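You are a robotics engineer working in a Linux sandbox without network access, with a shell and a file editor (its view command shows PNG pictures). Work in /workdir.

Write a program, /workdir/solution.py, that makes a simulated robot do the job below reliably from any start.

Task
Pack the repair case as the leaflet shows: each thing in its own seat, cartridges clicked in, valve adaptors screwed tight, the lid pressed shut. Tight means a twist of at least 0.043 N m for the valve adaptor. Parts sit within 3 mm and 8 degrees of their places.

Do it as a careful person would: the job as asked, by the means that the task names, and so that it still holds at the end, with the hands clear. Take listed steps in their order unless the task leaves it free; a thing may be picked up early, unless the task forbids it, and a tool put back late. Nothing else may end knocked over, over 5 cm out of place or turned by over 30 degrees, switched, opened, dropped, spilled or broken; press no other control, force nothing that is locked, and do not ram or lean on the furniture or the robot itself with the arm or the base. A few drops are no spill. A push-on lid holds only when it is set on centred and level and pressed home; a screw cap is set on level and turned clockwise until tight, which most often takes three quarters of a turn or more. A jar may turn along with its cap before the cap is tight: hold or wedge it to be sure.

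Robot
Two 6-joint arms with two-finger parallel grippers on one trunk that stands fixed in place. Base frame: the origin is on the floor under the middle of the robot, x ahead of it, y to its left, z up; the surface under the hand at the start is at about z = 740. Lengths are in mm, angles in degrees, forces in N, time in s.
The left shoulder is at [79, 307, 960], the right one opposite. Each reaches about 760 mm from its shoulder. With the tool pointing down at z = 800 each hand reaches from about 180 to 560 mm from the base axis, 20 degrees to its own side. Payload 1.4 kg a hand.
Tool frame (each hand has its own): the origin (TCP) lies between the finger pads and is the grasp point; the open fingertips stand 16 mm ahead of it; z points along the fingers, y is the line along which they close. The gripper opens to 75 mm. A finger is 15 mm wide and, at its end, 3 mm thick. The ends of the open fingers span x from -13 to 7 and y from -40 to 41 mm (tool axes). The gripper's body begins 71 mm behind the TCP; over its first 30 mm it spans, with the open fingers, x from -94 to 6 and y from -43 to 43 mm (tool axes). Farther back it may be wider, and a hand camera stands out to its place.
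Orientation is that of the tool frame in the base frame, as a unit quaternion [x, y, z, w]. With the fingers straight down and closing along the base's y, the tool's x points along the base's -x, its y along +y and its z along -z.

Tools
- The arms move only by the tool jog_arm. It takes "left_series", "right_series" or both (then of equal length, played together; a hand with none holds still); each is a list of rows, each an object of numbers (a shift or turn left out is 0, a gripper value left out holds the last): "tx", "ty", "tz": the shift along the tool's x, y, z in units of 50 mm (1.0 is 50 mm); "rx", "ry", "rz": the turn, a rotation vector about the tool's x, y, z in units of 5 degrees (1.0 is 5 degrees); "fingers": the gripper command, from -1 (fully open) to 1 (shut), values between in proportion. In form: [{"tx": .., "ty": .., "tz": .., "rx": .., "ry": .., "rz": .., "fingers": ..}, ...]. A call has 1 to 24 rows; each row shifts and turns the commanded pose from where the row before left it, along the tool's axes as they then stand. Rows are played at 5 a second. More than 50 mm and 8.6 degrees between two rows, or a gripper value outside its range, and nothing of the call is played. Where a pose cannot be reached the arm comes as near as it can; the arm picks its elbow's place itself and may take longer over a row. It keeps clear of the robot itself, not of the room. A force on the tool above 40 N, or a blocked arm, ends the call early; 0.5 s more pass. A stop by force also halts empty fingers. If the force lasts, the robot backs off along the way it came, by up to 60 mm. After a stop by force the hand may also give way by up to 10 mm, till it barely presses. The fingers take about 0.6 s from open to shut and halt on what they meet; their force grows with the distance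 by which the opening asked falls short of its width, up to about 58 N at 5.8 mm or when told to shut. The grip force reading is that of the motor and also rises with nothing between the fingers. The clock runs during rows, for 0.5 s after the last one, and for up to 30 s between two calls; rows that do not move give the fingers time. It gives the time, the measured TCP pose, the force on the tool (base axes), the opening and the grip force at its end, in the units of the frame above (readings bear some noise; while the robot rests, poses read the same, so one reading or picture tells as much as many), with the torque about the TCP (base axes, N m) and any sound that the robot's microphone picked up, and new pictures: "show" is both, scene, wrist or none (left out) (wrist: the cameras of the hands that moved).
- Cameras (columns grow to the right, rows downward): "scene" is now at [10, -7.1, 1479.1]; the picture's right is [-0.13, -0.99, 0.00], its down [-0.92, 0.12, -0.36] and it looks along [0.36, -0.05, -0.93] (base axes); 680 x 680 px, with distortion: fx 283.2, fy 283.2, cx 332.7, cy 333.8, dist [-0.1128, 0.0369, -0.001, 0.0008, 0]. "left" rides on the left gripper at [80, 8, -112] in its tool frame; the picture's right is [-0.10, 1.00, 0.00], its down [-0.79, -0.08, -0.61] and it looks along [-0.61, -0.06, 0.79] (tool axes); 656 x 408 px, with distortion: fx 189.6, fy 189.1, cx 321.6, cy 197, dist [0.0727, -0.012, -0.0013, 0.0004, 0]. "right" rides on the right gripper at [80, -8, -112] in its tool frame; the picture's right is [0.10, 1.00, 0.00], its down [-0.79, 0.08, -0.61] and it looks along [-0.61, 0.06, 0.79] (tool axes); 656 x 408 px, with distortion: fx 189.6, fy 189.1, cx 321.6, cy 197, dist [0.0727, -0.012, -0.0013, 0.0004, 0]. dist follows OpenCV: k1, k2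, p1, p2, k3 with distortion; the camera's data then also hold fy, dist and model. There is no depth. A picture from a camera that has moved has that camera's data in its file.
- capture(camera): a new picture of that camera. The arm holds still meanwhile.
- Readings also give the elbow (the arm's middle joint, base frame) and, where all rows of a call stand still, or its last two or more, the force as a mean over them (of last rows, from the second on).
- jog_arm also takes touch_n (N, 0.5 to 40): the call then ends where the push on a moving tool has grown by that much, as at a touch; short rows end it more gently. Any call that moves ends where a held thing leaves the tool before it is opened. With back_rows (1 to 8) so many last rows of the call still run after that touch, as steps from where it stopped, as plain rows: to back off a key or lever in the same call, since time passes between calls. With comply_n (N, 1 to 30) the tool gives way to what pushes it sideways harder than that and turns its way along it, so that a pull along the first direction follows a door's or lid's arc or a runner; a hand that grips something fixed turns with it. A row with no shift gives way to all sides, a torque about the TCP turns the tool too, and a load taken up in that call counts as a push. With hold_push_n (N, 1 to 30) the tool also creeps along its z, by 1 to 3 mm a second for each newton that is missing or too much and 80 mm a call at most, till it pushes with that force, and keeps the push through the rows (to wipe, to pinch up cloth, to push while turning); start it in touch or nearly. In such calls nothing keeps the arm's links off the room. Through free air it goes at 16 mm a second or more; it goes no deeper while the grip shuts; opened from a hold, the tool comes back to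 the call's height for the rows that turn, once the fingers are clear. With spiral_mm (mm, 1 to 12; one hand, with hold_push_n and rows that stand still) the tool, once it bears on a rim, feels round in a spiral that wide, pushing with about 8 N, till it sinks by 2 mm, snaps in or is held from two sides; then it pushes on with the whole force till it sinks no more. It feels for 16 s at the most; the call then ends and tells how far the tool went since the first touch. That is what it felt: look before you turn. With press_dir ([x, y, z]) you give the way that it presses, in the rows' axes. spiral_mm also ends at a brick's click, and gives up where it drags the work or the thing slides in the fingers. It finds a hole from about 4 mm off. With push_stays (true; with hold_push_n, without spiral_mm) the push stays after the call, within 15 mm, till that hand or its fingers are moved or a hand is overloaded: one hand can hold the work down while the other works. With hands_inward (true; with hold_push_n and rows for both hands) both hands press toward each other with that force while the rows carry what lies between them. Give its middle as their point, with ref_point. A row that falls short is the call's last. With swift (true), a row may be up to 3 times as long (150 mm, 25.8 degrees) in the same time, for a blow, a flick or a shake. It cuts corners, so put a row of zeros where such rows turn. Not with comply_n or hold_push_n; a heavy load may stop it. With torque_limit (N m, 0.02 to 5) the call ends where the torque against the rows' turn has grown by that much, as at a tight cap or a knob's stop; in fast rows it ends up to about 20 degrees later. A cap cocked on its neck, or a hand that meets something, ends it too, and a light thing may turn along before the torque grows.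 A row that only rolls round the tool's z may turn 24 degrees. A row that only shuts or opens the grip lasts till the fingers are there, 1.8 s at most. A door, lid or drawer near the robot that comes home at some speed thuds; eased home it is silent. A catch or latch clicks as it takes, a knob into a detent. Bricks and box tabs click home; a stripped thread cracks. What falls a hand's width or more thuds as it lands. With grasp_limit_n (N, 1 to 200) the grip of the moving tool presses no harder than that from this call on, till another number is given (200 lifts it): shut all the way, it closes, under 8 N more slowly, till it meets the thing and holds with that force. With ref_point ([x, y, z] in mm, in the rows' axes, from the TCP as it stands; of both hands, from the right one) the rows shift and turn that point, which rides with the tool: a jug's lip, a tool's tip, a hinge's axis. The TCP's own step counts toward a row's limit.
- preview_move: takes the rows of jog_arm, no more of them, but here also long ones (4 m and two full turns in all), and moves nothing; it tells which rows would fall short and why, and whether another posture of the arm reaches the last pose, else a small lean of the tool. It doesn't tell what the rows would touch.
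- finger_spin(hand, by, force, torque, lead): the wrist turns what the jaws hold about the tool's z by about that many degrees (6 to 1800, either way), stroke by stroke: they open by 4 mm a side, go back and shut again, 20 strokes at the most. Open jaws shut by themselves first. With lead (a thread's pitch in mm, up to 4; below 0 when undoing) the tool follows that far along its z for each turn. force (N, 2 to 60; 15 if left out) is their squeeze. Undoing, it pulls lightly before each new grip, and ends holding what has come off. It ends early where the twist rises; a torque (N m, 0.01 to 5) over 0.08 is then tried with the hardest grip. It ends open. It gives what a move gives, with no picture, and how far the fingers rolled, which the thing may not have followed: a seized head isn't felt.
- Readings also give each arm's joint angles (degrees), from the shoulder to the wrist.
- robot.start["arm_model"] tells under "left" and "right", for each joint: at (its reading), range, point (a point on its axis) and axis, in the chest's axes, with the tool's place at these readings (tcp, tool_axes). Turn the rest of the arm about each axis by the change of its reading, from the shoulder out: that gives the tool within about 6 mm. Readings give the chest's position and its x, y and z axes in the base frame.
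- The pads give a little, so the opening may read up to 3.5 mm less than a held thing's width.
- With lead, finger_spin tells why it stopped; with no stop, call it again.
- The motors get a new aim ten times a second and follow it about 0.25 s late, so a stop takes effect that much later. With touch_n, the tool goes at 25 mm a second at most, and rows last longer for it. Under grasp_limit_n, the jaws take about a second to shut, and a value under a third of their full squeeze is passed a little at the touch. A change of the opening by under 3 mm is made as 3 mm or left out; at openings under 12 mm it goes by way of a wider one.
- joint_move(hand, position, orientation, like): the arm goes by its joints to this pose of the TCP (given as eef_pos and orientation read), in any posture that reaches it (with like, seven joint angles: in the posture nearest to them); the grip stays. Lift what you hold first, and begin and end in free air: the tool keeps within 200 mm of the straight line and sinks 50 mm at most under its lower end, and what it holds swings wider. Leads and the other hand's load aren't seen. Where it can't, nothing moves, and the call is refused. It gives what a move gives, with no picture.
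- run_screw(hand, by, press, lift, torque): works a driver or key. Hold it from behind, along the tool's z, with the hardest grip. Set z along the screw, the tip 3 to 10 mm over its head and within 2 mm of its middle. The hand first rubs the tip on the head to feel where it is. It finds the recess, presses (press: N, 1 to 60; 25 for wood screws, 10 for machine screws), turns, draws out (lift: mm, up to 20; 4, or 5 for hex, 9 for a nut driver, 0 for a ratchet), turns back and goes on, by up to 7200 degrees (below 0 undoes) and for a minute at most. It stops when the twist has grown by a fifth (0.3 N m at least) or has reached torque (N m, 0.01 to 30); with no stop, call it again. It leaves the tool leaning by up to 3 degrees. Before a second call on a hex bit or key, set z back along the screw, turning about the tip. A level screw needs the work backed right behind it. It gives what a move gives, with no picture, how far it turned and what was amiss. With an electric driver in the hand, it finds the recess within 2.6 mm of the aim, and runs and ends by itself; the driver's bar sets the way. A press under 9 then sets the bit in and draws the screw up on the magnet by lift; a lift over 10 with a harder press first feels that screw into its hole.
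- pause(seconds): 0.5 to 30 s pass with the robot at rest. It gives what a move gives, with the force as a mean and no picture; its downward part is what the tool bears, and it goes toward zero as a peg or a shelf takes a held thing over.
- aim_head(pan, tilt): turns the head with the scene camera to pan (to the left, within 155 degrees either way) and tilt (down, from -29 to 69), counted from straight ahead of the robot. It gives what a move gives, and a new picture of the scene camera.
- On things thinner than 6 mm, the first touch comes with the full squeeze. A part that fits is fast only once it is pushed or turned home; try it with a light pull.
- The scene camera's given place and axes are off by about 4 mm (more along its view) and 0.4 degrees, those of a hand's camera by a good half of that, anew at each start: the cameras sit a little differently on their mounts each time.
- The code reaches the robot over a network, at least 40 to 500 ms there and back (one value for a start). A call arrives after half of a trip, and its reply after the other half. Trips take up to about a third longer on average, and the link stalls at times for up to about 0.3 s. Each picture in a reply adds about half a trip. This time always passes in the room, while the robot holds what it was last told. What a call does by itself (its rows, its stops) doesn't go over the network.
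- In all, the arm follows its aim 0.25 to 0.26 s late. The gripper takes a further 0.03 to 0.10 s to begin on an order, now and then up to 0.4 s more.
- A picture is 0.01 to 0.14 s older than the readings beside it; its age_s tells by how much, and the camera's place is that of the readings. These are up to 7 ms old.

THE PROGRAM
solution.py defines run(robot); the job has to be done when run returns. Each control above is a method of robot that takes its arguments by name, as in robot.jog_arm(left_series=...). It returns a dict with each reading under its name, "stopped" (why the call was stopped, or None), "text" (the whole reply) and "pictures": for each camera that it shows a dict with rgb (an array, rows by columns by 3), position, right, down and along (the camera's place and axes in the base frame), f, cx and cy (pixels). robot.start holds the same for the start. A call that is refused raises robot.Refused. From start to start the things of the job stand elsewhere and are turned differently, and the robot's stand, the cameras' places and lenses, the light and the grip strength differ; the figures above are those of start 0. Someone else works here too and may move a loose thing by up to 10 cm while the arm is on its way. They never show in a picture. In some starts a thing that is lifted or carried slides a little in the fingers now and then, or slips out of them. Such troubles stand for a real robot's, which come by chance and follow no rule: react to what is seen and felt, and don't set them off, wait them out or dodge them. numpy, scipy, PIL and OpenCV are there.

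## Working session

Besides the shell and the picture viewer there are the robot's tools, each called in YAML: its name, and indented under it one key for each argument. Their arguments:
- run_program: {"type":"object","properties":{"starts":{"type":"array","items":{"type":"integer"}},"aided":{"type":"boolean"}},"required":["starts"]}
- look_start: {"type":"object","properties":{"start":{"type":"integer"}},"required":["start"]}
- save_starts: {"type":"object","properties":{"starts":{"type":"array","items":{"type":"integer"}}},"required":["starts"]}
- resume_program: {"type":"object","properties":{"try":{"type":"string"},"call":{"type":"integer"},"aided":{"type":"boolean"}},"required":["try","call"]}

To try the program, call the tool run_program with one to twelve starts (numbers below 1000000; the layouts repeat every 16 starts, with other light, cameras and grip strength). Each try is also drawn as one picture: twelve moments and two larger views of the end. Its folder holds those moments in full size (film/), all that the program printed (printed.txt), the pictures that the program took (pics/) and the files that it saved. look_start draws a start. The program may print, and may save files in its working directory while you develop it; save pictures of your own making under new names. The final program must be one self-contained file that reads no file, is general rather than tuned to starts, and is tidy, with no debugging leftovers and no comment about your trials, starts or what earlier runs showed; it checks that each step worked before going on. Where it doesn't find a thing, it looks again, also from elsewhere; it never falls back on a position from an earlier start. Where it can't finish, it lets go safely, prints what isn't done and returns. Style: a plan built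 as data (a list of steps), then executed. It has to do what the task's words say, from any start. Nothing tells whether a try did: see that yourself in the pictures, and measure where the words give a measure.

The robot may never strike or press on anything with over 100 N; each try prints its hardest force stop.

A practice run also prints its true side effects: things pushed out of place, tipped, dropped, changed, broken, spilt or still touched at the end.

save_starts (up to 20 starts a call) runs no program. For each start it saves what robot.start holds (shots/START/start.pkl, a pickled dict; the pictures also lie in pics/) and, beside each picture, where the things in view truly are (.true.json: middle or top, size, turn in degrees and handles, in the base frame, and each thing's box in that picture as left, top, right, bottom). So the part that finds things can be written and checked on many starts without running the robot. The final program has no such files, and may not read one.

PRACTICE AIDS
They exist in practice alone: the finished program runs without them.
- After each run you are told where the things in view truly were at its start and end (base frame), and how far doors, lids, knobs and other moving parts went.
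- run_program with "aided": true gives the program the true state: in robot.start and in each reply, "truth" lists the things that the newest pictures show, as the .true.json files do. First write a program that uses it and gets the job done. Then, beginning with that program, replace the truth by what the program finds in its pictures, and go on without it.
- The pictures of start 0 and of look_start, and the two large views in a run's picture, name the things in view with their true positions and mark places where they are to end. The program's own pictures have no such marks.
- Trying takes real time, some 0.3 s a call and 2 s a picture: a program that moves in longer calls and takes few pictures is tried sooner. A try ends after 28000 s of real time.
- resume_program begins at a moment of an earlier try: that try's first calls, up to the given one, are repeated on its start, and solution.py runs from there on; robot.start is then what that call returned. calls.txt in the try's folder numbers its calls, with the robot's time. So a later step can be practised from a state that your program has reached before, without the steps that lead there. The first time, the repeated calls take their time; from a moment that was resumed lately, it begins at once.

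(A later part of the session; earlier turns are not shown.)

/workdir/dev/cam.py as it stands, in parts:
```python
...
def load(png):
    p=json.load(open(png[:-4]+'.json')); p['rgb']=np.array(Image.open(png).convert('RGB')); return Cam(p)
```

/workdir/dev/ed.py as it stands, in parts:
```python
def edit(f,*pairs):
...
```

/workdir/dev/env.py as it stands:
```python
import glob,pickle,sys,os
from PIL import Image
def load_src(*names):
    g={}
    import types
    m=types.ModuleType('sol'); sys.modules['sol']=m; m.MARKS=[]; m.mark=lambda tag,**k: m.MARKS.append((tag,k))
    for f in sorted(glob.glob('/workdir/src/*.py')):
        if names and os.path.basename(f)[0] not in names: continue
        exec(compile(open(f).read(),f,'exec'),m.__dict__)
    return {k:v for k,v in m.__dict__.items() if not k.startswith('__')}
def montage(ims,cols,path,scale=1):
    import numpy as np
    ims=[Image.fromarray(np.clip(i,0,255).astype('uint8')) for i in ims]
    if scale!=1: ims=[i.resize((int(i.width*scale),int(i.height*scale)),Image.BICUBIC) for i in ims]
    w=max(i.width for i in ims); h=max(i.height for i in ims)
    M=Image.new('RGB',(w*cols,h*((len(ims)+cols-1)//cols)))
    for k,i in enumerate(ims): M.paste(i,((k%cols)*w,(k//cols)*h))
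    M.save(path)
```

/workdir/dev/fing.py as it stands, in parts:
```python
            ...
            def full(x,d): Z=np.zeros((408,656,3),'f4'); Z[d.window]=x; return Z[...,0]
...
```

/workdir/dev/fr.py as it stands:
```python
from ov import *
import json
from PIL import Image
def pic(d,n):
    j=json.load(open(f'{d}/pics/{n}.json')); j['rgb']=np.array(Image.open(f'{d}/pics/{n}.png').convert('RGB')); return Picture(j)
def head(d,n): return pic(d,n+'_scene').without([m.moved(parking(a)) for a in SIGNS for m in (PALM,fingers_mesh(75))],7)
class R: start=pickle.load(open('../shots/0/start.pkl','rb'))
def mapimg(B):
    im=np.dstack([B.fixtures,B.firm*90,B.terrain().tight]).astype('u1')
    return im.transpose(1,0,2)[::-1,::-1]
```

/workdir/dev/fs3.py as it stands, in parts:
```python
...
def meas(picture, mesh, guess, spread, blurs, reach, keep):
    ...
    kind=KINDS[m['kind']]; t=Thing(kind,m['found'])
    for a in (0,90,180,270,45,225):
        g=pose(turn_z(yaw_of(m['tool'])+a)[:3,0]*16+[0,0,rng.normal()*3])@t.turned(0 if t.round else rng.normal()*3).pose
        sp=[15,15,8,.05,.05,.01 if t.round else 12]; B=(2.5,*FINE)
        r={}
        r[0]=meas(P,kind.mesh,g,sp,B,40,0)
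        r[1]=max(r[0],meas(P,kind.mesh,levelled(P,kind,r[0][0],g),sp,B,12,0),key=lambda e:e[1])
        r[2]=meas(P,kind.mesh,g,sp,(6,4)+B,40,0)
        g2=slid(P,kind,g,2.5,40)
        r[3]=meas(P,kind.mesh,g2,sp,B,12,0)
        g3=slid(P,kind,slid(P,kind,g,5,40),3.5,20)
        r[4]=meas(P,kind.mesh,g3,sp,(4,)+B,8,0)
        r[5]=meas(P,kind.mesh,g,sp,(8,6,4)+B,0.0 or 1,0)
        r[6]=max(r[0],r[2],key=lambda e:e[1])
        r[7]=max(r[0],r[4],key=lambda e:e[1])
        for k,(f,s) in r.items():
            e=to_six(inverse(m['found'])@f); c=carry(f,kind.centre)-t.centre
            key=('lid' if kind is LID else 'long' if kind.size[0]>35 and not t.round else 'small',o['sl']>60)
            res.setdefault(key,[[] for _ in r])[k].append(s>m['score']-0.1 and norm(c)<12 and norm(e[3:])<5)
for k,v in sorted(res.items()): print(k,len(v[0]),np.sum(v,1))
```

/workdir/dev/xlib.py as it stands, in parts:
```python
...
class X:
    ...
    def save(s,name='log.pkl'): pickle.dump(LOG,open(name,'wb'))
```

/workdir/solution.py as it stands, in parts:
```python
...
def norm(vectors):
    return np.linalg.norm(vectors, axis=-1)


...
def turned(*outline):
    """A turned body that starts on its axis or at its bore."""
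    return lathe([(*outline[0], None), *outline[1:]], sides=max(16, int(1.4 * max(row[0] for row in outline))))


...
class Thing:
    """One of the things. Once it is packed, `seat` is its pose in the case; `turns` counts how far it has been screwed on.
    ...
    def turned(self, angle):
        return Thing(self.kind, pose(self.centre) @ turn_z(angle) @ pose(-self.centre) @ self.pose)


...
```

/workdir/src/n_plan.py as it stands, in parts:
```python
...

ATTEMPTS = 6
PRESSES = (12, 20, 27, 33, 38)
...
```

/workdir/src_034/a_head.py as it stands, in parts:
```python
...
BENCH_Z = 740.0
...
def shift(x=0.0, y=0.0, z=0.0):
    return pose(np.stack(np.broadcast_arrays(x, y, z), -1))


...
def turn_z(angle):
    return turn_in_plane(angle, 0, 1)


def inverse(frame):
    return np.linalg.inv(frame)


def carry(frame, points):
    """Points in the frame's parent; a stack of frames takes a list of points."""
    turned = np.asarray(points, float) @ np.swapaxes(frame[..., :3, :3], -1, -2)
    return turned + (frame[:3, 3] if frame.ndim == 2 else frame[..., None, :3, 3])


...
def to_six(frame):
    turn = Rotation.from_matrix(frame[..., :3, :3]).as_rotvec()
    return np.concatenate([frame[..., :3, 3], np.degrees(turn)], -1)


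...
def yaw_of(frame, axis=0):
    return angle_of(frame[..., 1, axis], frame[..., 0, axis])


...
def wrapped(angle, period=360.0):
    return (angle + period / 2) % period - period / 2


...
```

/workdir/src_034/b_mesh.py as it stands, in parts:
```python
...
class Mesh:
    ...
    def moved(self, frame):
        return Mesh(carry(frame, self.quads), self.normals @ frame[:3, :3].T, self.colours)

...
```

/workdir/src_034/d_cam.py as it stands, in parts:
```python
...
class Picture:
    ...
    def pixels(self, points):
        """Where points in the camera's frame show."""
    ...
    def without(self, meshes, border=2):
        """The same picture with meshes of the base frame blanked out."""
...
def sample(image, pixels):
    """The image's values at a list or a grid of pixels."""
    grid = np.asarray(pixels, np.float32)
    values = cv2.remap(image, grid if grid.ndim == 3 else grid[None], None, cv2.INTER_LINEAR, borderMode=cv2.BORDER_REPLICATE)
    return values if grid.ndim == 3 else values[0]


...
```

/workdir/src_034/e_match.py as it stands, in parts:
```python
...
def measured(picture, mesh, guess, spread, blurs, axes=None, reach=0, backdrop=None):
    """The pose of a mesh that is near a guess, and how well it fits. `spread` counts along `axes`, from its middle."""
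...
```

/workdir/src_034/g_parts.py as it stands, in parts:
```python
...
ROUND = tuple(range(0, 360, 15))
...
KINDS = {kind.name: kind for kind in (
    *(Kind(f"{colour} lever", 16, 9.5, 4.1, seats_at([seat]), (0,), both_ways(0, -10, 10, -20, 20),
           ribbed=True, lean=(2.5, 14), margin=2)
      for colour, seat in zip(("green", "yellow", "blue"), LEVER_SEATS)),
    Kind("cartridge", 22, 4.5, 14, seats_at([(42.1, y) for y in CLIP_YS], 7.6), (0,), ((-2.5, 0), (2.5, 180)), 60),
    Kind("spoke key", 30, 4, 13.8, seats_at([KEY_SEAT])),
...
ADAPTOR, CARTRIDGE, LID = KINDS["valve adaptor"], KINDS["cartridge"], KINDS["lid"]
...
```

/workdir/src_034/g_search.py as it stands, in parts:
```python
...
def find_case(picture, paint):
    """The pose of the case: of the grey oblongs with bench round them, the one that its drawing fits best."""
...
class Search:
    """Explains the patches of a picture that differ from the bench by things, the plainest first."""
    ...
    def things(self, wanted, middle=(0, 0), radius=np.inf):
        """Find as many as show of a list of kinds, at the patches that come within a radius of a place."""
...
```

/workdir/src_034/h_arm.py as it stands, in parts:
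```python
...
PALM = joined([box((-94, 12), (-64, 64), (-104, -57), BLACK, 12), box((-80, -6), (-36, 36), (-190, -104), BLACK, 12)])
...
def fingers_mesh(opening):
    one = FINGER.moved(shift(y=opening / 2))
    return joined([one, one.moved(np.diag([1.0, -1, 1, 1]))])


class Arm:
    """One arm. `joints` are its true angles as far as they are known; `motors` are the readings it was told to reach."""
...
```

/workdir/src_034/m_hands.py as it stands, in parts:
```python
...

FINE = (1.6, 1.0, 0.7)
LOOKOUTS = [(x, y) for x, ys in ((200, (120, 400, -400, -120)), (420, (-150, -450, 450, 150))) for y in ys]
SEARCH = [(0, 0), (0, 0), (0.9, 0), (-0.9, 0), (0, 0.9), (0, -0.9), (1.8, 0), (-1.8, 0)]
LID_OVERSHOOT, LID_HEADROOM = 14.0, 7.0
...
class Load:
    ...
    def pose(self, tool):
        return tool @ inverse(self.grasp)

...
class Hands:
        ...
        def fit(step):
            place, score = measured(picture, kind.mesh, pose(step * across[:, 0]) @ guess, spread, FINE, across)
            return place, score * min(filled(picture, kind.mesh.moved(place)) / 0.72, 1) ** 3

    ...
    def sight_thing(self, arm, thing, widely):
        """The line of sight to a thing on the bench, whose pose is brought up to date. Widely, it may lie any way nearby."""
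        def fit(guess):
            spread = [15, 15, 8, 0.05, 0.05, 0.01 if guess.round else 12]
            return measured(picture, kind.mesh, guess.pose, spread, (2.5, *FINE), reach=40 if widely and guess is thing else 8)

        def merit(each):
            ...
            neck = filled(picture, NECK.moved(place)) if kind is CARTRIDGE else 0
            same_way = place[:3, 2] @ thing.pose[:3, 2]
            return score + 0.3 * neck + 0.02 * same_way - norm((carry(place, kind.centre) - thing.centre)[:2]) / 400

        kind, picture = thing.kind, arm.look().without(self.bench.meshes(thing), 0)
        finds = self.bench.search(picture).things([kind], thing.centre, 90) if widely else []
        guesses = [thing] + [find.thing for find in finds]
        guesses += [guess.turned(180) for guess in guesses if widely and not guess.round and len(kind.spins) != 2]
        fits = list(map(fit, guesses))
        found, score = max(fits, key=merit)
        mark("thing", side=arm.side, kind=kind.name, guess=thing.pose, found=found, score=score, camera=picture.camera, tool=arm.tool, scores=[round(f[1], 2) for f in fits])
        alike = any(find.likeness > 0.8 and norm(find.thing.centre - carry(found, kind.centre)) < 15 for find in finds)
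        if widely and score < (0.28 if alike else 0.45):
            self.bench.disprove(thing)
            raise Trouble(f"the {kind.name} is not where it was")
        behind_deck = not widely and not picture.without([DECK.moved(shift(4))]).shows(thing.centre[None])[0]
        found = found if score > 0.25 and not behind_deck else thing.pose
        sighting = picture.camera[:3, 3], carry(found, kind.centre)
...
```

```bash
cd /workdir/dev && python3 - <<'E'
s=open('fs3.py').read()
a=s.index("        r={}\n"); b=s.index("        for k,(f,s) in r.items()")
s=s[:a]+'''        r={}
        r[0]=meas(P,kind.mesh,g,sp,B,40,0)
        r[1]=measured(P,kind.mesh,g,sp,(8,6,4)+B)
        r[2]=measured(P,kind.mesh,g,sp,(12,10,8,6,4)+B)
        r[3]=measured(P,kind.mesh,g,sp,(10,8,6,4)+B,reach=40)
        r[4]=max(r[0],r[1],key=lambda e:e[1])
        r[5]=max(r[0],r[2],key=lambda e:e[1])
        r[6]=max(r[0],r[3],key=lambda e:e[1])
'''+s[b:]
s=s.replace("for a in (0,90,180,270,45,225):","for a,far in ((0,8),(90,16),(180,16),(270,8),(45,25),(225,25)):").replace("[:3,0]*16","[:3,0]*far").replace("o['sl']>60)\n            res","far)\n            res")
open('fs4.py','w').write(s)
E
(time python3 fs4.py 0) > /tmp/a0 2>&1 & (time python3 fs4.py 1) > /tmp/a1 2>&1; wait; cat /tmp/a0 /tmp/a1; tail -150 ../runs/034_start47/calls.txt | cut -c1-100 | head -5; ls ../runs/034_start47/pics | sort -n | tail -70 | grep png | tr '\n' ' '
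```

```text
('lid', 8) 44 [39 44 44 44 44 44 44]
('lid', 16) 44 [29 41 43 44 42 44 44]
('lid', 25) 44 [26 20 43 40 35 43 40]

real	1m18.678s
user	1m17.103s
sys	0m0.791s
('lid', 8) 44 [38 44 44 44 44 44 44]
('lid', 16) 44 [26 33 42 42 35 43 43]
('lid', 25) 44 [24 18 40 36 28 40 37]

real	1m16.554s
user	1m15.303s
sys	0m0.680s
1061 3010.8 s jog_arm
1062 3012.8 s jog_arm
1063 3014.1 s jog_arm
1064 3015.4 s jog_arm
1065 3016.8 s jog_arm
1104_right.png 1108_right.png 1112_scene.png 1116_left.png 1120_left.png 1129_left.png 1131_left.png 1137_left.png 1142_left.png 1145_left.png 1148_left.png 1152_left.png 1161_left.png 1164_left.png 1168_left.png 1174_left.png 1177_left.png 1184_right.png 1188_scene.png 1192_right.png 1196_scene.png 1200_right.png 1204_scene.png 1208_right.png 1212_scene.png 1216_right.png 1218_right.png 1222_right.png 1243_right.png 1245_right.png 1249_right.png 1258_right.png 1260_right.png 1268_right.png 1281_scene.png 
```

```bash
cd /workdir/dev && cat > fs5.py <<'E'
from fr import *
np.set_printoptions(precision=0,suppress=True,linewidth=220)
d='../runs/034_start47'
H=head(d,'1188'); f=Search(H,[]).things([LID],np.array([678,-474]),90); t=f[0].thing; print(t.centre,yaw_of(t.pose),f[0].likeness)
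B=(2.5,*FINE); sp=[15,15,8,.05,.05,12]
for n in ('1184','1192','1200','1208','1216'):
    P=pic(d,n+'_right'); tool=P.camera@inverse(Arm(R,'right').mount); P=P.without([PALM.moved(tool),fingers_mesh(44).moved(tool)],1)
    out=[]
    for bl,re in ((B,40),((12,10,8,6,4)+B,0),((12,10,8,6,4)+B,40),((10,8,6,4)+B,40)):
        p,s=measured(P,LID.mesh,t.pose,sp,bl,reach=re); out.append('%.2f %s'%(s,to_six(inverse(t.pose)@p)[[0,1,2,5]]))
    print(n,' | '.join(out))
E
python3 fs5.py
```

```text
[ 678. -474.  786.] -3.0000000000000004 0.9576503
1184 0.81 [  7. -17.   1.   1.] | 0.81 [  7. -17.   1.   1.] | 0.81 [  7. -17.   1.   1.] | 0.81 [  7. -17.   1.   1.]
1192 0.80 [  7. -16.   1.   1.] | 0.80 [  7. -16.   1.   1.] | 0.80 [  7. -16.   1.   1.] | 0.80 [  7. -16.   1.   1.]
1200 0.80 [  7. -16.   0.   1.] | 0.80 [  7. -16.   0.   1.] | 0.80 [  7. -16.   0.   1.] | 0.80 [  7. -16.   0.   1.]
1208 0.78 [  7. -17.   1.   1.] | 0.79 [  7. -17.   1.   1.] | 0.79 [  7. -17.   1.   1.] | 0.79 [  7. -17.   1.   1.]
1216 0.46 [ 11. -24.  12. -10.] | 0.81 [  7. -17.   1.   1.] | 0.81 [  7. -17.   1.   1.] | 0.81 [  7. -17.   1.   1.]
```

```bash
cd /workdir/dev && python3 - <<'E'
from ed import edit
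edit('../src/m_hands.py',
('''        def fit(guess):
            spread = [15, 15, 8, 0.05, 0.05, 0.01 if guess.round else 12]
            return measured(picture, kind.mesh, guess.pose, spread, (2.5, *FINE), reach=40 if widely and guess is thing else 8)
''','''        def fit(guess, blurs=(2.5, *FINE)):
            spread = [15, 15, 8, 0.05, 0.05, 0.01 if guess.round else 12]
            return measured(picture, kind.mesh, guess.pose, spread, blurs, reach=40 if widely and guess is thing else 8)
'''),
('''        fits = list(map(fit, guesses))
''','''        fits = list(map(fit, guesses)) + [fit(guess, FROM_AFAR) for guess in guesses if widely and kind is LID]
'''),
('''FINE = (1.6, 1.0, 0.7)
''','''FINE = (1.6, 1.0, 0.7)
FROM_AFAR = (12, 10, 8, 6, 4, 2.5, *FINE)
'''))
edit('../src/n_plan.py',('ATTEMPTS = 6','ATTEMPTS = 8'))
E
cat > fs6.py <<'E'
from fr import *
np.set_printoptions(precision=0,suppress=True,linewidth=220)
d='../runs/034_start47'; rng=np.random.default_rng(1)
H=head(d,'1188'); t=Search(H,[]).things([LID],np.array([678,-474]),90)[0].thing
B=(2.5,*FINE); sp=[15,15,8,.05,.05,12]; ok=[]
for n in ('1184','1192','1200','1208','1216'):
    P=pic(d,n+'_right'); tool=P.camera@inverse(Arm(R,'right').mount); P=P.without([PALM.moved(tool),fingers_mesh(44).moved(tool)],1)
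    ref,s0=measured(P,LID.mesh,t.pose,sp,FROM_AFAR)
    for _ in range(12):
        g=pose(rng.normal(size=3)*[10,10,5])@Thing(LID,ref).turned(rng.normal()*3).pose
        r=[measured(P,LID.mesh,g,sp,bl,reach=40) for bl in (B,FROM_AFAR)]; r.append(max(r,key=lambda e:e[1]))
        ok.append([s>s0-.1 and norm((p-ref)[:3,3])<10 for p,s in r])
print(len(ok),np.sum(ok,0))
E
cd .. && ./build.sh dev/yrun.py; cd dev; python3 fs6.py; cd ..; ./build.sh; python3 dev/lint.py u; wc -l solution.py; diff <(cat runs/034_start46/solution.py) solution.py
```

```text
2717 solution.py
attr? self ground 926
attr? self level 1001
attr? self ground 925
attr? self level 953
60 [43 59 60]
2641 solution.py
attr? self ground 926
attr? self level 1000
attr? self ground 925
attr? self level 953
attr? self ground 926
attr? self level 1000
attr? self ground 925
attr? self level 953
unused ['_ROBOT', 'run'] []
2641 solution.py
1848a1849
> FROM_AFAR = (12, 10, 8, 6, 4, 2.5, *FINE)
2035c2036
<         def fit(guess):
---
>         def fit(guess, blurs=(2.5, *FINE)):
2037c2038
<             return measured(picture, kind.mesh, guess.pose, spread, (2.5, *FINE), reach=40 if widely and guess is thing else 8)
---
>             return measured(picture, kind.mesh, guess.pose, spread, blurs, reach=40 if widely and guess is thing else 8)
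2049c2050
<         fits = list(map(fit, guesses))
---
>         fits = list(map(fit, guesses)) + [fit(guess, FROM_AFAR) for guess in guesses if widely and kind is LID]
2424c2425
< ATTEMPTS = 6
---
> ATTEMPTS = 8
```

```bash
cd /workdir && cp -r src src_035 && head -30 solution.py && grep -n "mark(" solution.py | head
```

```text
"""Pack the touring repair case as its leaflet shows.

The head camera finds the things on the bench. A hand camera then measures each thing, and the
case, by matching a drawing of it to the picture. The joints are steered one by one against their
friction. Lengths are in mm, angles in degrees, and a pose is a 4 x 4 matrix.
"""
import itertools
import math
from dataclasses import dataclass, field

import cv2
import numpy as np
from scipy.optimize import least_squares
from scipy.spatial.transform import Rotation

BENCH_Z = 740.0


class Trouble(Exception):
    """A step did not go as it should."""


# ---------------------------------------------------------------- poses

def pose(place=(0, 0, 0), turn=None):
    result = np.zeros(np.shape(place)[:-1] + (4, 4)) + np.eye(4)
    result[..., :3, 3] = place
    if turn is not None:
        result[..., :3, :3] = turn
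    return result
```

run_program:
  starts: [50,51,52,53]

```text
start 50: the program ran to its end; ended at 3230 s after 1221 calls; force stops 0; side effects: none; picture: runs/035_start50/film.png
truly, at the start (base frame, mm): repair case middle [435.0, -79.0, 751.0], turned -85.0 degrees; tyre lever middle [437.0, 450.0, 746.0], turned -23.0 degrees; tyre lever middle [784.0, 196.0, 746.0], turned -132.0 degrees; tyre lever middle [617.0, 122.0, 746.0], turned -41.0 degrees; rim tape middle [453.0, 158.0, 748.0], turned 125.0 degrees; patch tin middle [527.0, 216.0, 749.0], turned 26.0 degrees; round spoke key middle [595.0, 395.0, 746.0], turned -148.0 degrees; brake pad middle [372.0, 344.0, 747.0], turned 89.0 degrees; brake pad middle [368.0, 254.0, 747.0], turned 7.0 degrees; glue pot middle [709.0, 264.0, 755.0], turned -32.0 degrees; marking chalk middle [321.0, 250.0, 755.0], turned -70.0 degrees; inflator head middle [542.0, 109.0, 755.0], turned -119.0 degrees; lamp cell middle [432.0, 389.0, 755.0], turned -122.0 degrees; lamp cell middle [808.0, 316.0, 755.0], turned 173.0 degrees; gas cartridge middle [635.0, -174.0, 751.0], turned -32.0 degrees; gas cartridge middle [397.0, -380.0, 751.0], turned 32.0 degrees
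truly, at the end (base frame, mm): repair case middle [414.0, 36.0, 751.0], turned -97.0 degrees; tyre lever middle [483.0, 103.0, 752.0], turned -97.0 degrees; tyre lever middle [452.0, 107.0, 752.0], turned -97.0 degrees; tyre lever middle [422.0, 111.0, 752.0], turned -97.0 degrees; rim tape middle [376.0, 150.0, 754.0], turned 58.0 degrees; patch tin middle [369.0, 94.0, 755.0], turned 169.0 degrees; round spoke key middle [360.0, 45.0, 752.0], turned -170.0 degrees; brake pad middle [356.0, -19.0, 753.0], turned 83.0 degrees; brake pad middle [359.0, 7.0, 753.0], turned 83.0 degrees; glue pot middle [343.0, -49.0, 761.0], turned -91.0 degrees; marking chalk middle [337.0, -80.0, 761.0], turned 147.0 degrees; inflator head middle [382.0, -53.0, 761.0], turned 52.0 degrees; lamp cell middle [462.0, -90.0, 761.0], turned -26.0 degrees; lamp cell middle [436.0, -86.0, 761.0], turned 4.0 degrees; gas cartridge middle [427.0, -8.0, 759.0], turned -97.0 degrees; gas cartridge middle [465.0, -13.0, 759.0], turned -98.0 degrees
press on lid: the lid has left the fingers
The case is packed and shut.

start 51: the program ran to its end; ended at 2626 s after 1012 calls; force stops 0; side effects: none; picture: runs/035_start51/film.png
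truly, at the start (base frame, mm): repair case middle [434.0, -34.0, 751.0], turned 82.0 degrees; tyre lever middle [241.0, 217.0, 746.0], turned -5.0 degrees; tyre lever middle [636.0, 213.0, 746.0], turned 126.0 degrees; tyre lever middle [581.0, 370.0, 746.0], turned -103.0 degrees; rim tape middle [363.0, 204.0, 748.0], turned -76.0 degrees; patch tin middle [207.0, 135.0, 749.0], turned 160.0 degrees; round spoke key middle [504.0, 259.0, 746.0], turned 92.0 degrees; brake pad middle [243.0, 65.0, 747.0], turned 120.0 degrees; brake pad middle [418.0, 284.0, 747.0], turned 162.0 degrees; glue pot middle [369.0, 277.0, 755.0], turned 38.0 degrees; marking chalk middle [235.0, -152.0, 755.0], turned -101.0 degrees; inflator head middle [509.0, 183.0, 755.0], turned -95.0 degrees; lamp cell middle [261.0, 291.0, 755.0], turned -142.0 degrees; lamp cell middle [443.0, 203.0, 755.0], turned -159.0 degrees; gas cartridge middle [240.0, -44.0, 751.0], turned 96.0 degrees; gas cartridge middle [297.0, -250.0, 751.0], turned -6.0 degrees
truly, at the end (base frame, mm): repair case middle [358.0, 10.0, 751.0], turned 93.0 degrees; tyre lever middle [302.0, -70.0, 752.0], turned 93.0 degrees; tyre lever middle [333.0, -68.0, 752.0], turned 93.0 degrees; tyre lever middle [364.0, -66.0, 752.0], turned 92.0 degrees; rim tape middle [414.0, -95.0, 754.0], turned -147.0 degrees; patch tin middle [412.0, -40.0, 755.0], turned 178.0 degrees; round spoke key middle [412.0, 10.0, 752.0], turned 65.0 degrees; brake pad middle [406.0, 48.0, 753.0], turned 93.0 degrees; brake pad middle [405.0, 74.0, 753.0], turned 93.0 degrees; glue pot middle [414.0, 106.0, 761.0], turned 11.0 degrees; marking chalk middle [414.0, 137.0, 761.0], turned -9.0 degrees; inflator head middle [374.0,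 103.0, 761.0], turned 104.0 degrees; lamp cell middle [288.0, 125.0, 761.0], turned 161.0 degrees; lamp cell middle [315.0, 126.0, 761.0], turned -37.0 degrees; gas cartridge middle [299.0, 49.0, 759.0], turned 92.0 degrees; gas cartridge middle [337.0, 51.0, 759.0], turned 93.0 degrees
lay in green lever: the green lever is not where it was
The case is packed and shut.

start 52: the program ran to its end; ended at 3367 s after 1263 calls; force stops 0; side effects: none; picture: runs/035_start52/film.png
truly, at the start (base frame, mm): repair case middle [612.0, -37.0, 751.0], turned 96.0 degrees; tyre lever middle [421.0, 313.0, 746.0], turned 77.0 degrees; tyre lever middle [582.0, 312.0, 746.0], turned -77.0 degrees; tyre lever middle [538.0, 456.0, 746.0], turned -164.0 degrees; rim tape middle [657.0, 384.0, 748.0], turned -151.0 degrees; patch tin middle [441.0, 134.0, 749.0], turned 90.0 degrees; round spoke key middle [472.0, -5.0, 746.0], turned -22.0 degrees; brake pad middle [591.0, 151.0, 747.0], turned 106.0 degrees; brake pad middle [515.0, 186.0, 747.0], turned -70.0 degrees; glue pot middle [788.0, 327.0, 755.0], turned -103.0 degrees; marking chalk middle [508.0, 240.0, 755.0], turned -90.0 degrees; inflator head middle [432.0, 66.0, 755.0], turned -20.0 degrees; lamp cell middle [414.0, 203.0, 755.0], turned 145.0 degrees; lamp cell middle [512.0, 368.0, 755.0], turned -161.0 degrees; gas cartridge middle [407.0, -222.0, 751.0], turned 160.0 degrees; gas cartridge middle [405.0, -314.0, 751.0], turned -121.0 degrees
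truly, at the end (base frame, mm): repair case middle [478.0, 182.0, 751.0], turned 93.0 degrees; tyre lever middle [422.0, 103.0, 752.0], turned 93.0 degrees; tyre lever middle [453.0, 105.0, 752.0], turned 93.0 degrees; tyre lever middle [485.0, 107.0, 752.0], turned 93.0 degrees; rim tape middle [534.0, 77.0, 754.0], turned 168.0 degrees; patch tin middle [531.0, 133.0, 755.0], turned 108.0 degrees; round spoke key middle [532.0, 183.0, 752.0], turned -169.0 degrees; brake pad middle [525.0, 247.0, 753.0], turned 93.0 degrees; brake pad middle [526.0, 221.0, 753.0], turned -87.0 degrees; glue pot middle [534.0, 278.0, 761.0], turned -130.0 degrees; marking chalk middle [534.0, 309.0, 761.0], turned 137.0 degrees; inflator head middle [495.0, 275.0, 761.0], turned 14.0 degrees; lamp cell middle [435.0, 298.0, 761.0], turned 162.0 degrees; lamp cell middle [409.0, 297.0, 761.0], turned -172.0 degrees; gas cartridge middle [419.0, 222.0, 759.0], turned 92.0 degrees; gas cartridge middle [457.0, 223.0, 759.0], turned 93.0 degrees
The case is packed and shut.

start 53: the program ran to its end; ended at 2930 s after 1087 calls; force stops 1, the hardest at 40 N; side effects: none; picture: runs/035_start53/film.png
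truly, at the start (base frame, mm): repair case middle [490.0, -100.0, 751.0], turned -90.0 degrees; tyre lever middle [375.0, 189.0, 746.0], turned -134.0 degrees; tyre lever middle [590.0, 406.0, 746.0], turned -98.0 degrees; tyre lever middle [648.0, 231.0, 746.0], turned -42.0 degrees; rim tape middle [543.0, 223.0, 748.0], turned 16.0 degrees; patch tin middle [377.0, 312.0, 749.0], turned -61.0 degrees; round spoke key middle [583.0, 120.0, 746.0], turned -132.0 degrees; brake pad middle [737.0, 235.0, 747.0], turned -1.0 degrees; brake pad middle [478.0, 379.0, 747.0], turned 45.0 degrees; glue pot middle [356.0, -95.0, 755.0], turned -115.0 degrees; marking chalk middle [327.0, 96.0, 755.0], turned -172.0 degrees; inflator head middle [513.0, 111.0, 755.0], turned 108.0 degrees; lamp cell middle [537.0, 301.0, 755.0], turned -58.0 degrees; lamp cell middle [422.0, 257.0, 755.0], turned 159.0 degrees; gas cartridge middle [507.0, -290.0, 751.0], turned 178.0 degrees; gas cartridge middle [390.0, -538.0, 751.0], turned 72.0 degrees
truly, at the end (base frame, mm): repair case middle [442.0, 2.0, 751.0], turned -103.0 degrees; tyre lever middle [517.0, 64.0, 752.0], turned -103.0 degrees; tyre lever middle [487.0, 70.0, 752.0], turned -103.0 degrees; tyre lever middle [456.0, 76.0, 752.0], turned -102.0 degrees; rim tape middle [415.0, 119.0, 754.0], turned -177.0 degrees; patch tin middle [403.0, 64.0, 755.0], turned -59.0 degrees; round spoke key middle [390.0, 16.0, 752.0], turned 82.0 degrees; brake pad middle [380.0, -47.0, 753.0], turned 77.0 degrees; brake pad middle [385.0, -21.0, 753.0], turned 78.0 degrees; glue pot middle [363.0, -75.0, 761.0], turned 130.0 degrees; marking chalk middle [354.0, -106.0, 761.0], turned -4.0 degrees; inflator head middle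 [401.0, -83.0, 761.0], turned 95.0 degrees; lamp cell middle [452.0, -121.0, 761.0], turned -160.0 degrees; lamp cell middle [479.0, -126.0, 761.0], turned -77.0 degrees; gas cartridge middle [451.0, -43.0, 759.0], turned -103.0 degrees; gas cartridge middle [488.0, -51.0, 759.0], turned -102.0 degrees
lay in brake pad 2: the fingers did not find the bench
The case is packed and shut.
```

```bash
cd /workdir/dev && cat > fin.py <<'E'
# end check of a final run: head zoom, last view before the lid, last view of the lid
from fr import *
import glob,os,re
rows=[]
for d in sys.argv[1:]:
    names=sorted((os.path.basename(p)[:-4] for p in glob.glob(d+'/pics/*.png')),key=lambda n:int(n.split('_')[0]))
    H=head(d,names[-1].split('_')[0]); case=find_case(H,paint_case)
    def rect(P,c,z,s=1.7):
        g=np.stack(np.meshgrid(np.arange(-160,160,1/s),np.arange(110,-110,-1/s)),-1); g=np.dstack([g,np.full(g.shape[:2],z)])
        return np.clip(sample(P.rgb,P.pixels(carry(inverse(P.camera)@c,g)))*1.25,0,255).astype('u1')
    hands=[n for n in names if 'scene' not in n]
    ims=[np.array(Image.open(f'{d}/pics/{names[-1]}.png').convert('RGB'))]
    if case is not None:
        c=H.pixels(carry(inverse(H.camera),case[:3,3])).astype(int)
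    else: c=np.array([340,260])
    ims[0]=cv2.resize(ims[0][c[1]-56:c[1]+56,c[0]-75:c[0]+75],(546,408),interpolation=cv2.INTER_CUBIC)
    ims.append(np.array(Image.open(f'{d}/pics/{hands[-1]}.png').convert('RGB')))
    rows.append(np.hstack(ims)); cv2.putText(rows[-1],d[-7:]+' '+hands[-1],(5,18),0,.6,(255,255,0),2)
Image.fromarray(np.vstack(rows)).save('../v/fin.png')
E
python3 fin.py ../runs/035_start5{0,1,2,3}; cut -d' ' -f4- ../runs/035_start50/calls.txt | sort | uniq -c | sort -rn | head
```

```text
   1203 jog_arm
     11 aim_head
      7 joint_move
```

View /workdir/v/fin.png

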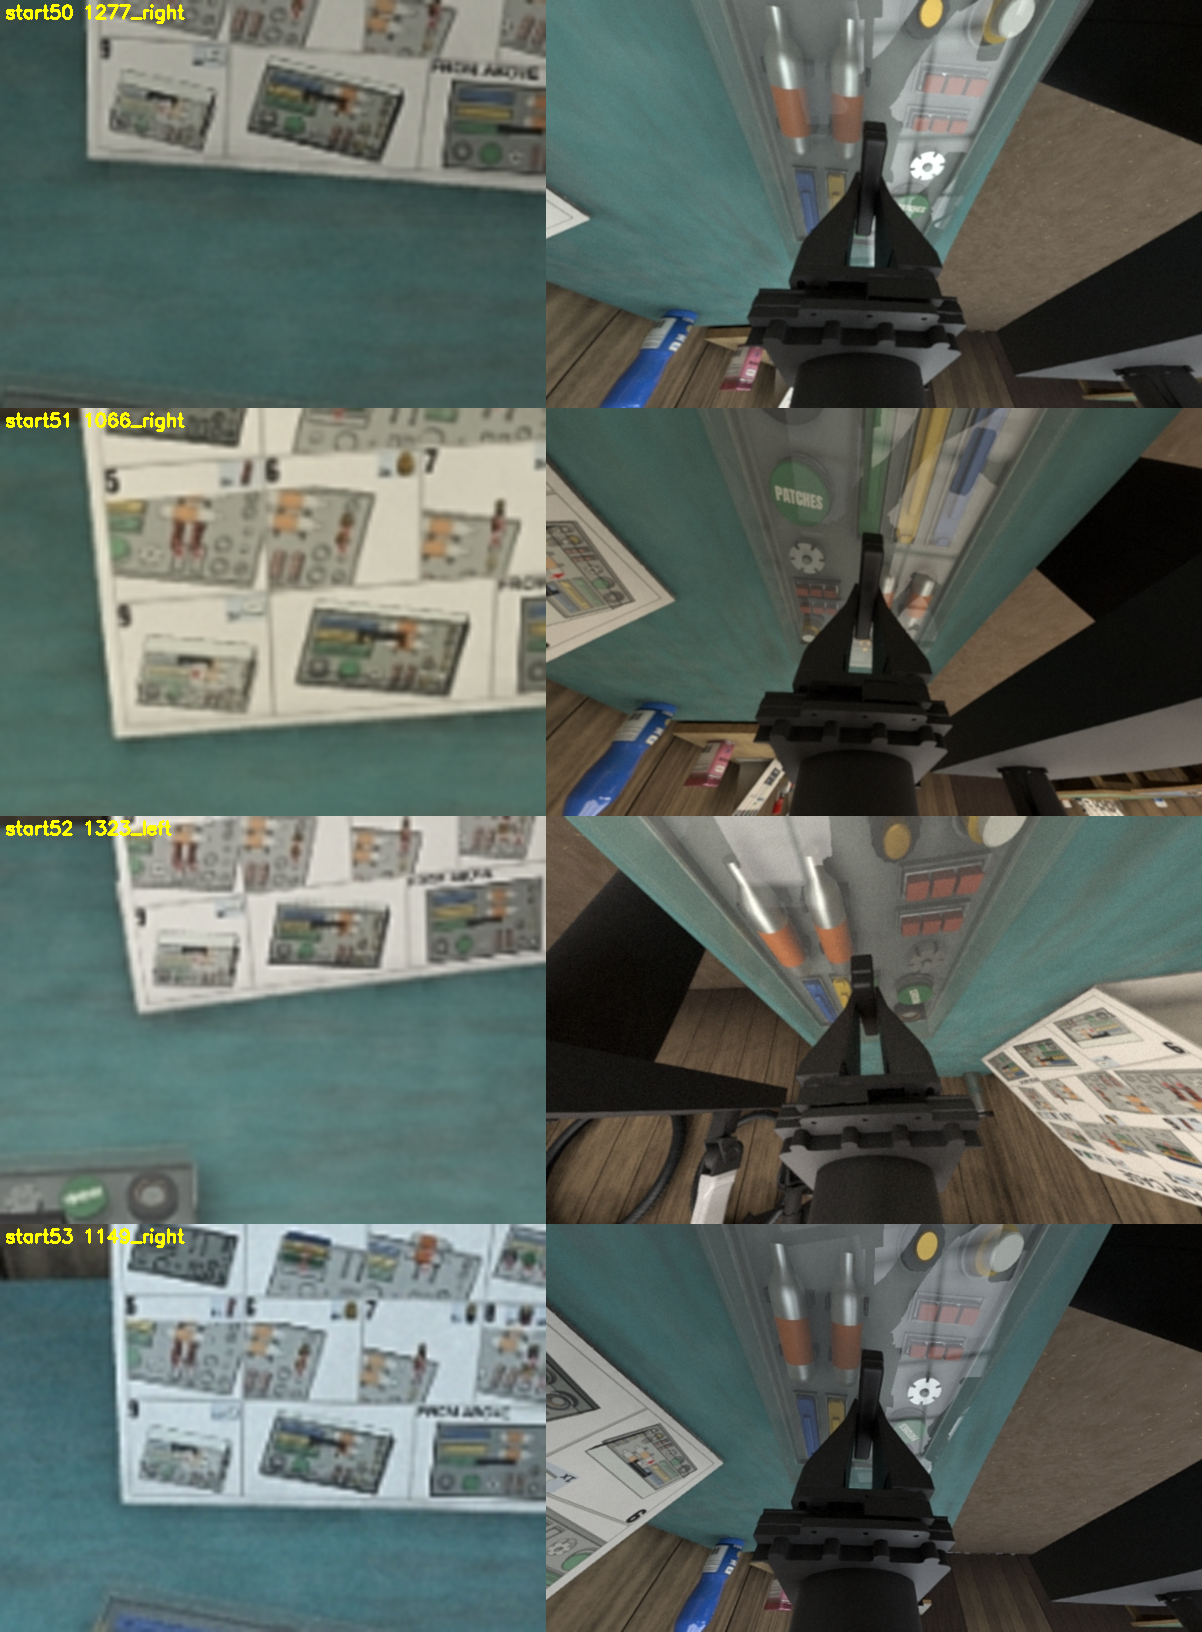

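```bash
cd /workdir/dev && cat > fin.py <<'E'
# end check of a final run (args dir:x,y,yaw of the case at the end): head zoom, last close views of the studs
from fr import *
import glob,os,re
rows=[]
for a in sys.argv[1:]:
    d,p=a.split(':'); x,y,yaw=map(float,p.split(','))
    d=glob.glob('../runs/'+d)[-1]
    case=shift(x,y,BENCH_Z)@turn_z(yaw)
    names=sorted((os.path.basename(p)[:-4] for p in glob.glob(d+'/pics/*.png')),key=lambda n:int(n.split('_')[0]))
    def rgb(n): return np.array(Image.open(f'{d}/pics/{n}.png').convert('RGB'))
    H=pic(d,names[-1]); c=H.pixels(carry(inverse(H.camera),case[:3,3]+[0,0,20])).astype(int)
    ims=[cv2.resize(rgb(names[-1])[c[1]-42:c[1]+42,c[0]-60:c[0]+60],(480,336),interpolation=cv2.INTER_CUBIC)]
    studs=carry(case,np.mean([s[:3,3] for s in ADAPTOR.seats],0)+[0,0,10]); got=[]
    for n in [n for n in names if 'scene' not in n][::-1][:60]:
        j=json.load(open(f'{d}/pics/{n}.json')); P=pic(d,n); q=carry(inverse(P.camera),studs); px=P.pixels(q)
        if q[2]>0 and norm(q)<210 and 60<px[0]<600 and 30<px[1]<190 and (abs(px[0]-322)>45 or px[1]<120) and not(got and int(got[-1][0].split('_')[0])-int(n.split('_')[0])<25): got.append((n,px))
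        if len(got)==2: break
    for n,px in got:
        u,v=int(np.clip(px[0],90,566)),int(np.clip(px[1],84,324))
        ims.append(cv2.resize(rgb(n)[v-84:v+84,u-90:u+90],(360,336),interpolation=cv2.INTER_CUBIC)); cv2.putText(ims[-1],n,(5,18),0,.6,(255,255,0),2)
    while len(ims)<3: ims.append(np.zeros((336,360,3),'u1'))
    rows.append(np.hstack(ims)); cv2.putText(rows[-1],d[-7:],(5,18),0,.6,(255,255,0),2)
Image.fromarray(np.vstack(rows)).save('../v/fin.png')
E
python3 fin.py 035_start50:414,36,-97 035_start51:358,10,93 035_start52:478,182,93 035_start53:442,2,-103
```

```text
(no output)
```

View /workdir/v/fin.png

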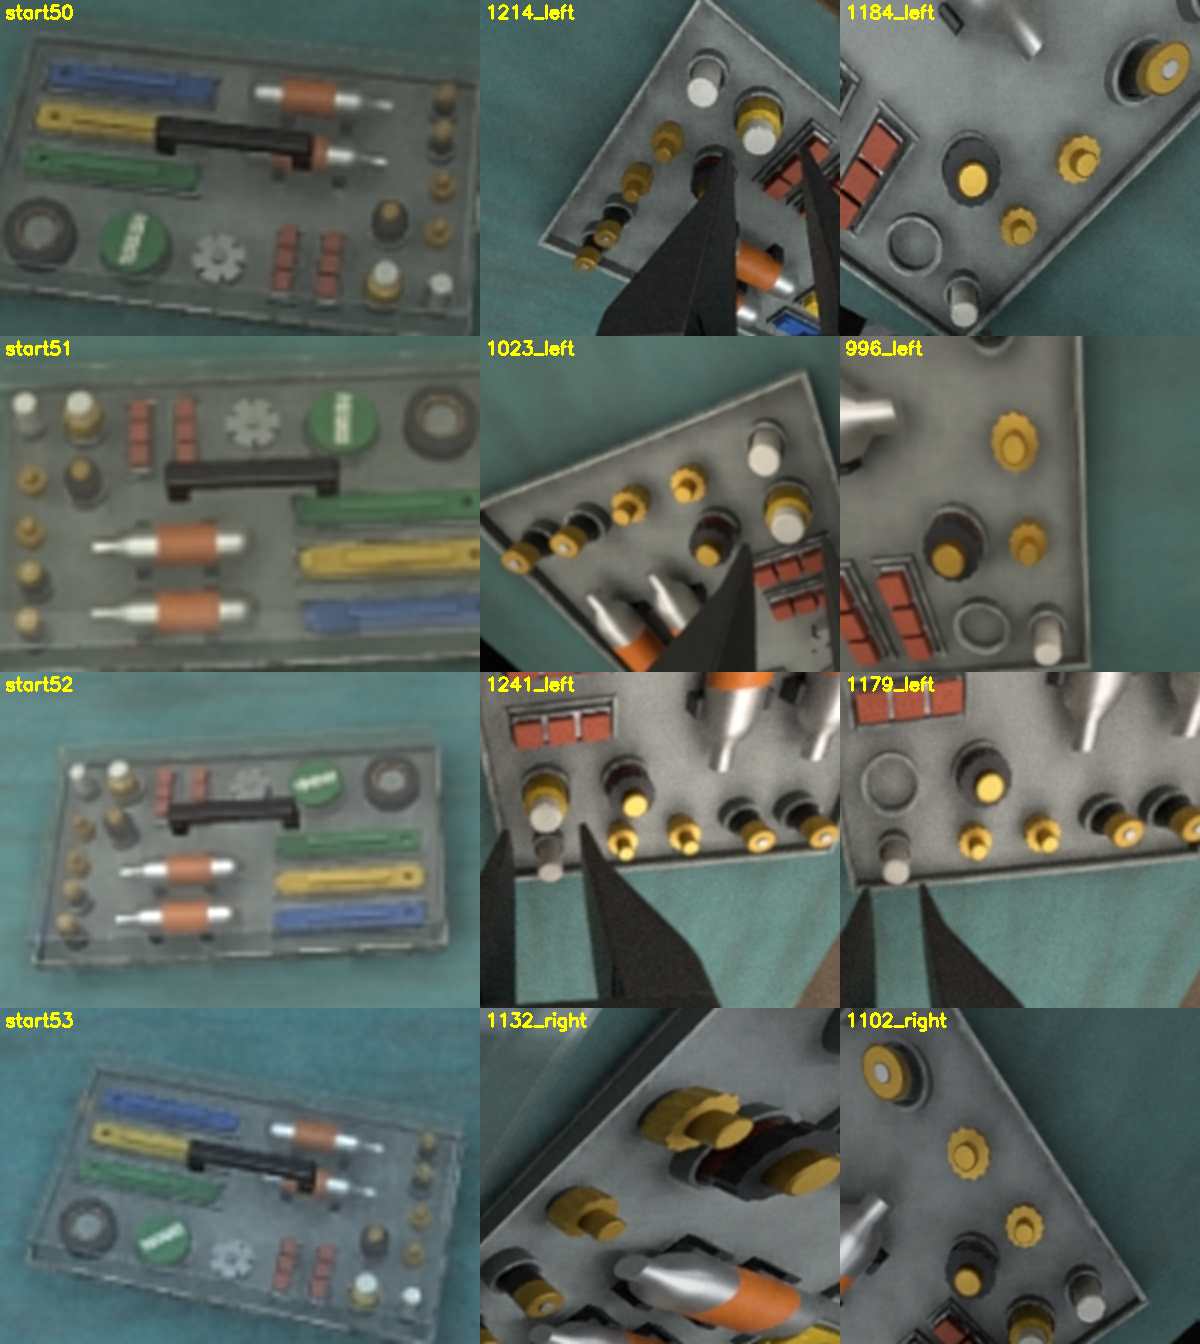

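```bash
cd /workdir/dev && cat > me.py <<'E'
# measure end truths (lines "start: text" in ends.txt) against the seats
from ov import *
import re
for line in open('ends.txt'):
    tag,text=line.split(':',1)
    if sys.argv[1:] and tag not in sys.argv[1:]: continue
    T=[(n.strip(),np.array(eval(p)),float(a)) for n,p,a in re.findall(r'([a-z ]+) middle (\[[^\]]*\]), turned (-?[\d.]+)',text)]
    case=shift(*T[0][1][:2],BENCH_Z)@turn_z(T[0][2]); worst=[]
    for n,p,a in T[1:]:
        ks=[k for k in KINDS.values() if k.name.split()[-1]==n.split()[-1]]
        q=carry(inverse(case),p)
        k,s=min(((k,s) for k in ks for s in k.seats),key=lambda e:norm(e[1][:2,3]-q[:2]))
        da=0 if k.spins==ROUND else min(abs(wrapped(a-T[0][2]-yaw_of(s)-sp)) for sp in k.spins)
        worst.append((norm(s[:2,3]-q[:2]),abs(carry(s,k.centre)[2]-q[2]),da,n))
    print(tag,len(worst),'xy %.1f %s'%max((w[0],w[3]) for w in worst),'| z %.1f %s'%max((w[1],w[3]) for w in worst),'| yaw %.0f %s'%max((w[2],w[3]) for w in worst))
E
cat > ends.txt <<'E'
50: repair case middle [414.0, 36.0, 751.0], turned -97.0 degrees; tyre lever middle [483.0, 103.0, 752.0], turned -97.0 degrees; tyre lever middle [452.0, 107.0, 752.0], turned -97.0 degrees; tyre lever middle [422.0, 111.0, 752.0], turned -97.0 degrees; rim tape middle [376.0, 150.0, 754.0], turned 58.0 degrees; patch tin middle [369.0, 94.0, 755.0], turned 169.0 degrees; round spoke key middle [360.0, 45.0, 752.0], turned -170.0 degrees; brake pad middle [356.0, -19.0, 753.0], turned 83.0 degrees; brake pad middle [359.0, 7.0, 753.0], turned 83.0 degrees; glue pot middle [343.0, -49.0, 761.0], turned -91.0 degrees; marking chalk middle [337.0, -80.0, 761.0], turned 147.0 degrees; inflator head middle [382.0, -53.0, 761.0], turned 52.0 degrees; lamp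 cell middle [462.0, -90.0, 761.0], turned -26.0 degrees; lamp cell middle [436.0, -86.0, 761.0], turned 4.0 degrees; gas cartridge middle [427.0, -8.0, 759.0], turned -97.0 degrees; gas cartridge middle [465.0, -13.0, 759.0], turned -98.0 degrees
51: repair case middle [358.0, 10.0, 751.0], turned 93.0 degrees; tyre lever middle [302.0, -70.0, 752.0], turned 93.0 degrees; tyre lever middle [333.0, -68.0, 752.0], turned 93.0 degrees; tyre lever middle [364.0, -66.0, 752.0], turned 92.0 degrees; rim tape middle [414.0, -95.0, 754.0], turned -147.0 degrees; patch tin middle [412.0, -40.0, 755.0], turned 178.0 degrees; round spoke key middle [412.0, 10.0, 752.0], turned 65.0 degrees; brake pad middle [406.0, 48.0, 753.0], turned 93.0 degrees; brake pad middle [405.0, 74.0, 753.0], turned 93.0 degrees; glue pot middle [414.0, 106.0, 761.0], turned 11.0 degrees; marking chalk middle [414.0, 137.0, 761.0], turned -9.0 degrees; inflator head middle [374.0, 103.0, 761.0], turned 104.0 degrees; lamp cell middle [288.0, 125.0, 761.0], turned 161.0 degrees; lamp cell middle [315.0, 126.0, 761.0], turned -37.0 degrees; gas cartridge middle [299.0, 49.0, 759.0], turned 92.0 degrees; gas cartridge middle [337.0, 51.0, 759.0], turned 93.0 degrees
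52: repair case middle [478.0, 182.0, 751.0], turned 93.0 degrees; tyre lever middle [422.0, 103.0, 752.0], turned 93.0 degrees; tyre lever middle [453.0, 105.0, 752.0], turned 93.0 degrees; tyre lever middle [485.0, 107.0, 752.0], turned 93.0 degrees; rim tape middle [534.0, 77.0, 754.0], turned 168.0 degrees; patch tin middle [531.0, 133.0, 755.0], turned 108.0 degrees; round spoke key middle [532.0, 183.0, 752.0], turned -169.0 degrees; brake pad middle [525.0, 247.0, 753.0], turned 93.0 degrees; brake pad middle [526.0, 221.0, 753.0], turned -87.0 degrees; glue pot middle [534.0, 278.0, 761.0], turned -130.0 degrees; marking chalk middle [534.0, 309.0, 761.0], turned 137.0 degrees; inflator head middle [495.0, 275.0, 761.0], turned 14.0 degrees; lamp cell middle [435.0, 298.0, 761.0], turned 162.0 degrees; lamp cell middle [409.0, 297.0, 761.0], turned -172.0 degrees; gas cartridge middle [419.0, 222.0, 759.0], turned 92.0 degrees; gas cartridge middle [457.0, 223.0, 759.0], turned 93.0 degrees
53: repair case middle [442.0, 2.0, 751.0], turned -103.0 degrees; tyre lever middle [517.0, 64.0, 752.0], turned -103.0 degrees; tyre lever middle [487.0, 70.0, 752.0], turned -103.0 degrees; tyre lever middle [456.0, 76.0, 752.0], turned -102.0 degrees; rim tape middle [415.0, 119.0, 754.0], turned -177.0 degrees; patch tin middle [403.0, 64.0, 755.0], turned -59.0 degrees; round spoke key middle [390.0, 16.0, 752.0], turned 82.0 degrees; brake pad middle [380.0, -47.0, 753.0], turned 77.0 degrees; brake pad middle [385.0, -21.0, 753.0], turned 78.0 degrees; glue pot middle [363.0, -75.0, 761.0], turned 130.0 degrees; marking chalk middle [354.0, -106.0, 761.0], turned -4.0 degrees; inflator head middle [401.0, -83.0, 761.0], turned 95.0 degrees; lamp cell middle [452.0, -121.0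, 761.0], turned -160.0 degrees; lamp cell middle [479.0, -126.0, 761.0], turned -77.0 degrees; gas cartridge middle [451.0, -43.0, 759.0], turned -103.0 degrees; gas cartridge middle [488.0, -51.0, 759.0], turned -102.0 degrees
E
python3 me.py
```

```text
50 15 xy 1.7 lamp cell | z 0.5 patch tin | yaw 90 brake pad
51 15 xy 1.1 tyre lever | z 0.5 patch tin | yaw 90 brake pad
52 15 xy 1.3 tyre lever | z 0.5 patch tin | yaw 90 brake pad
53 15 xy 1.8 rim tape | z 0.5 patch tin | yaw 90 brake pad
```

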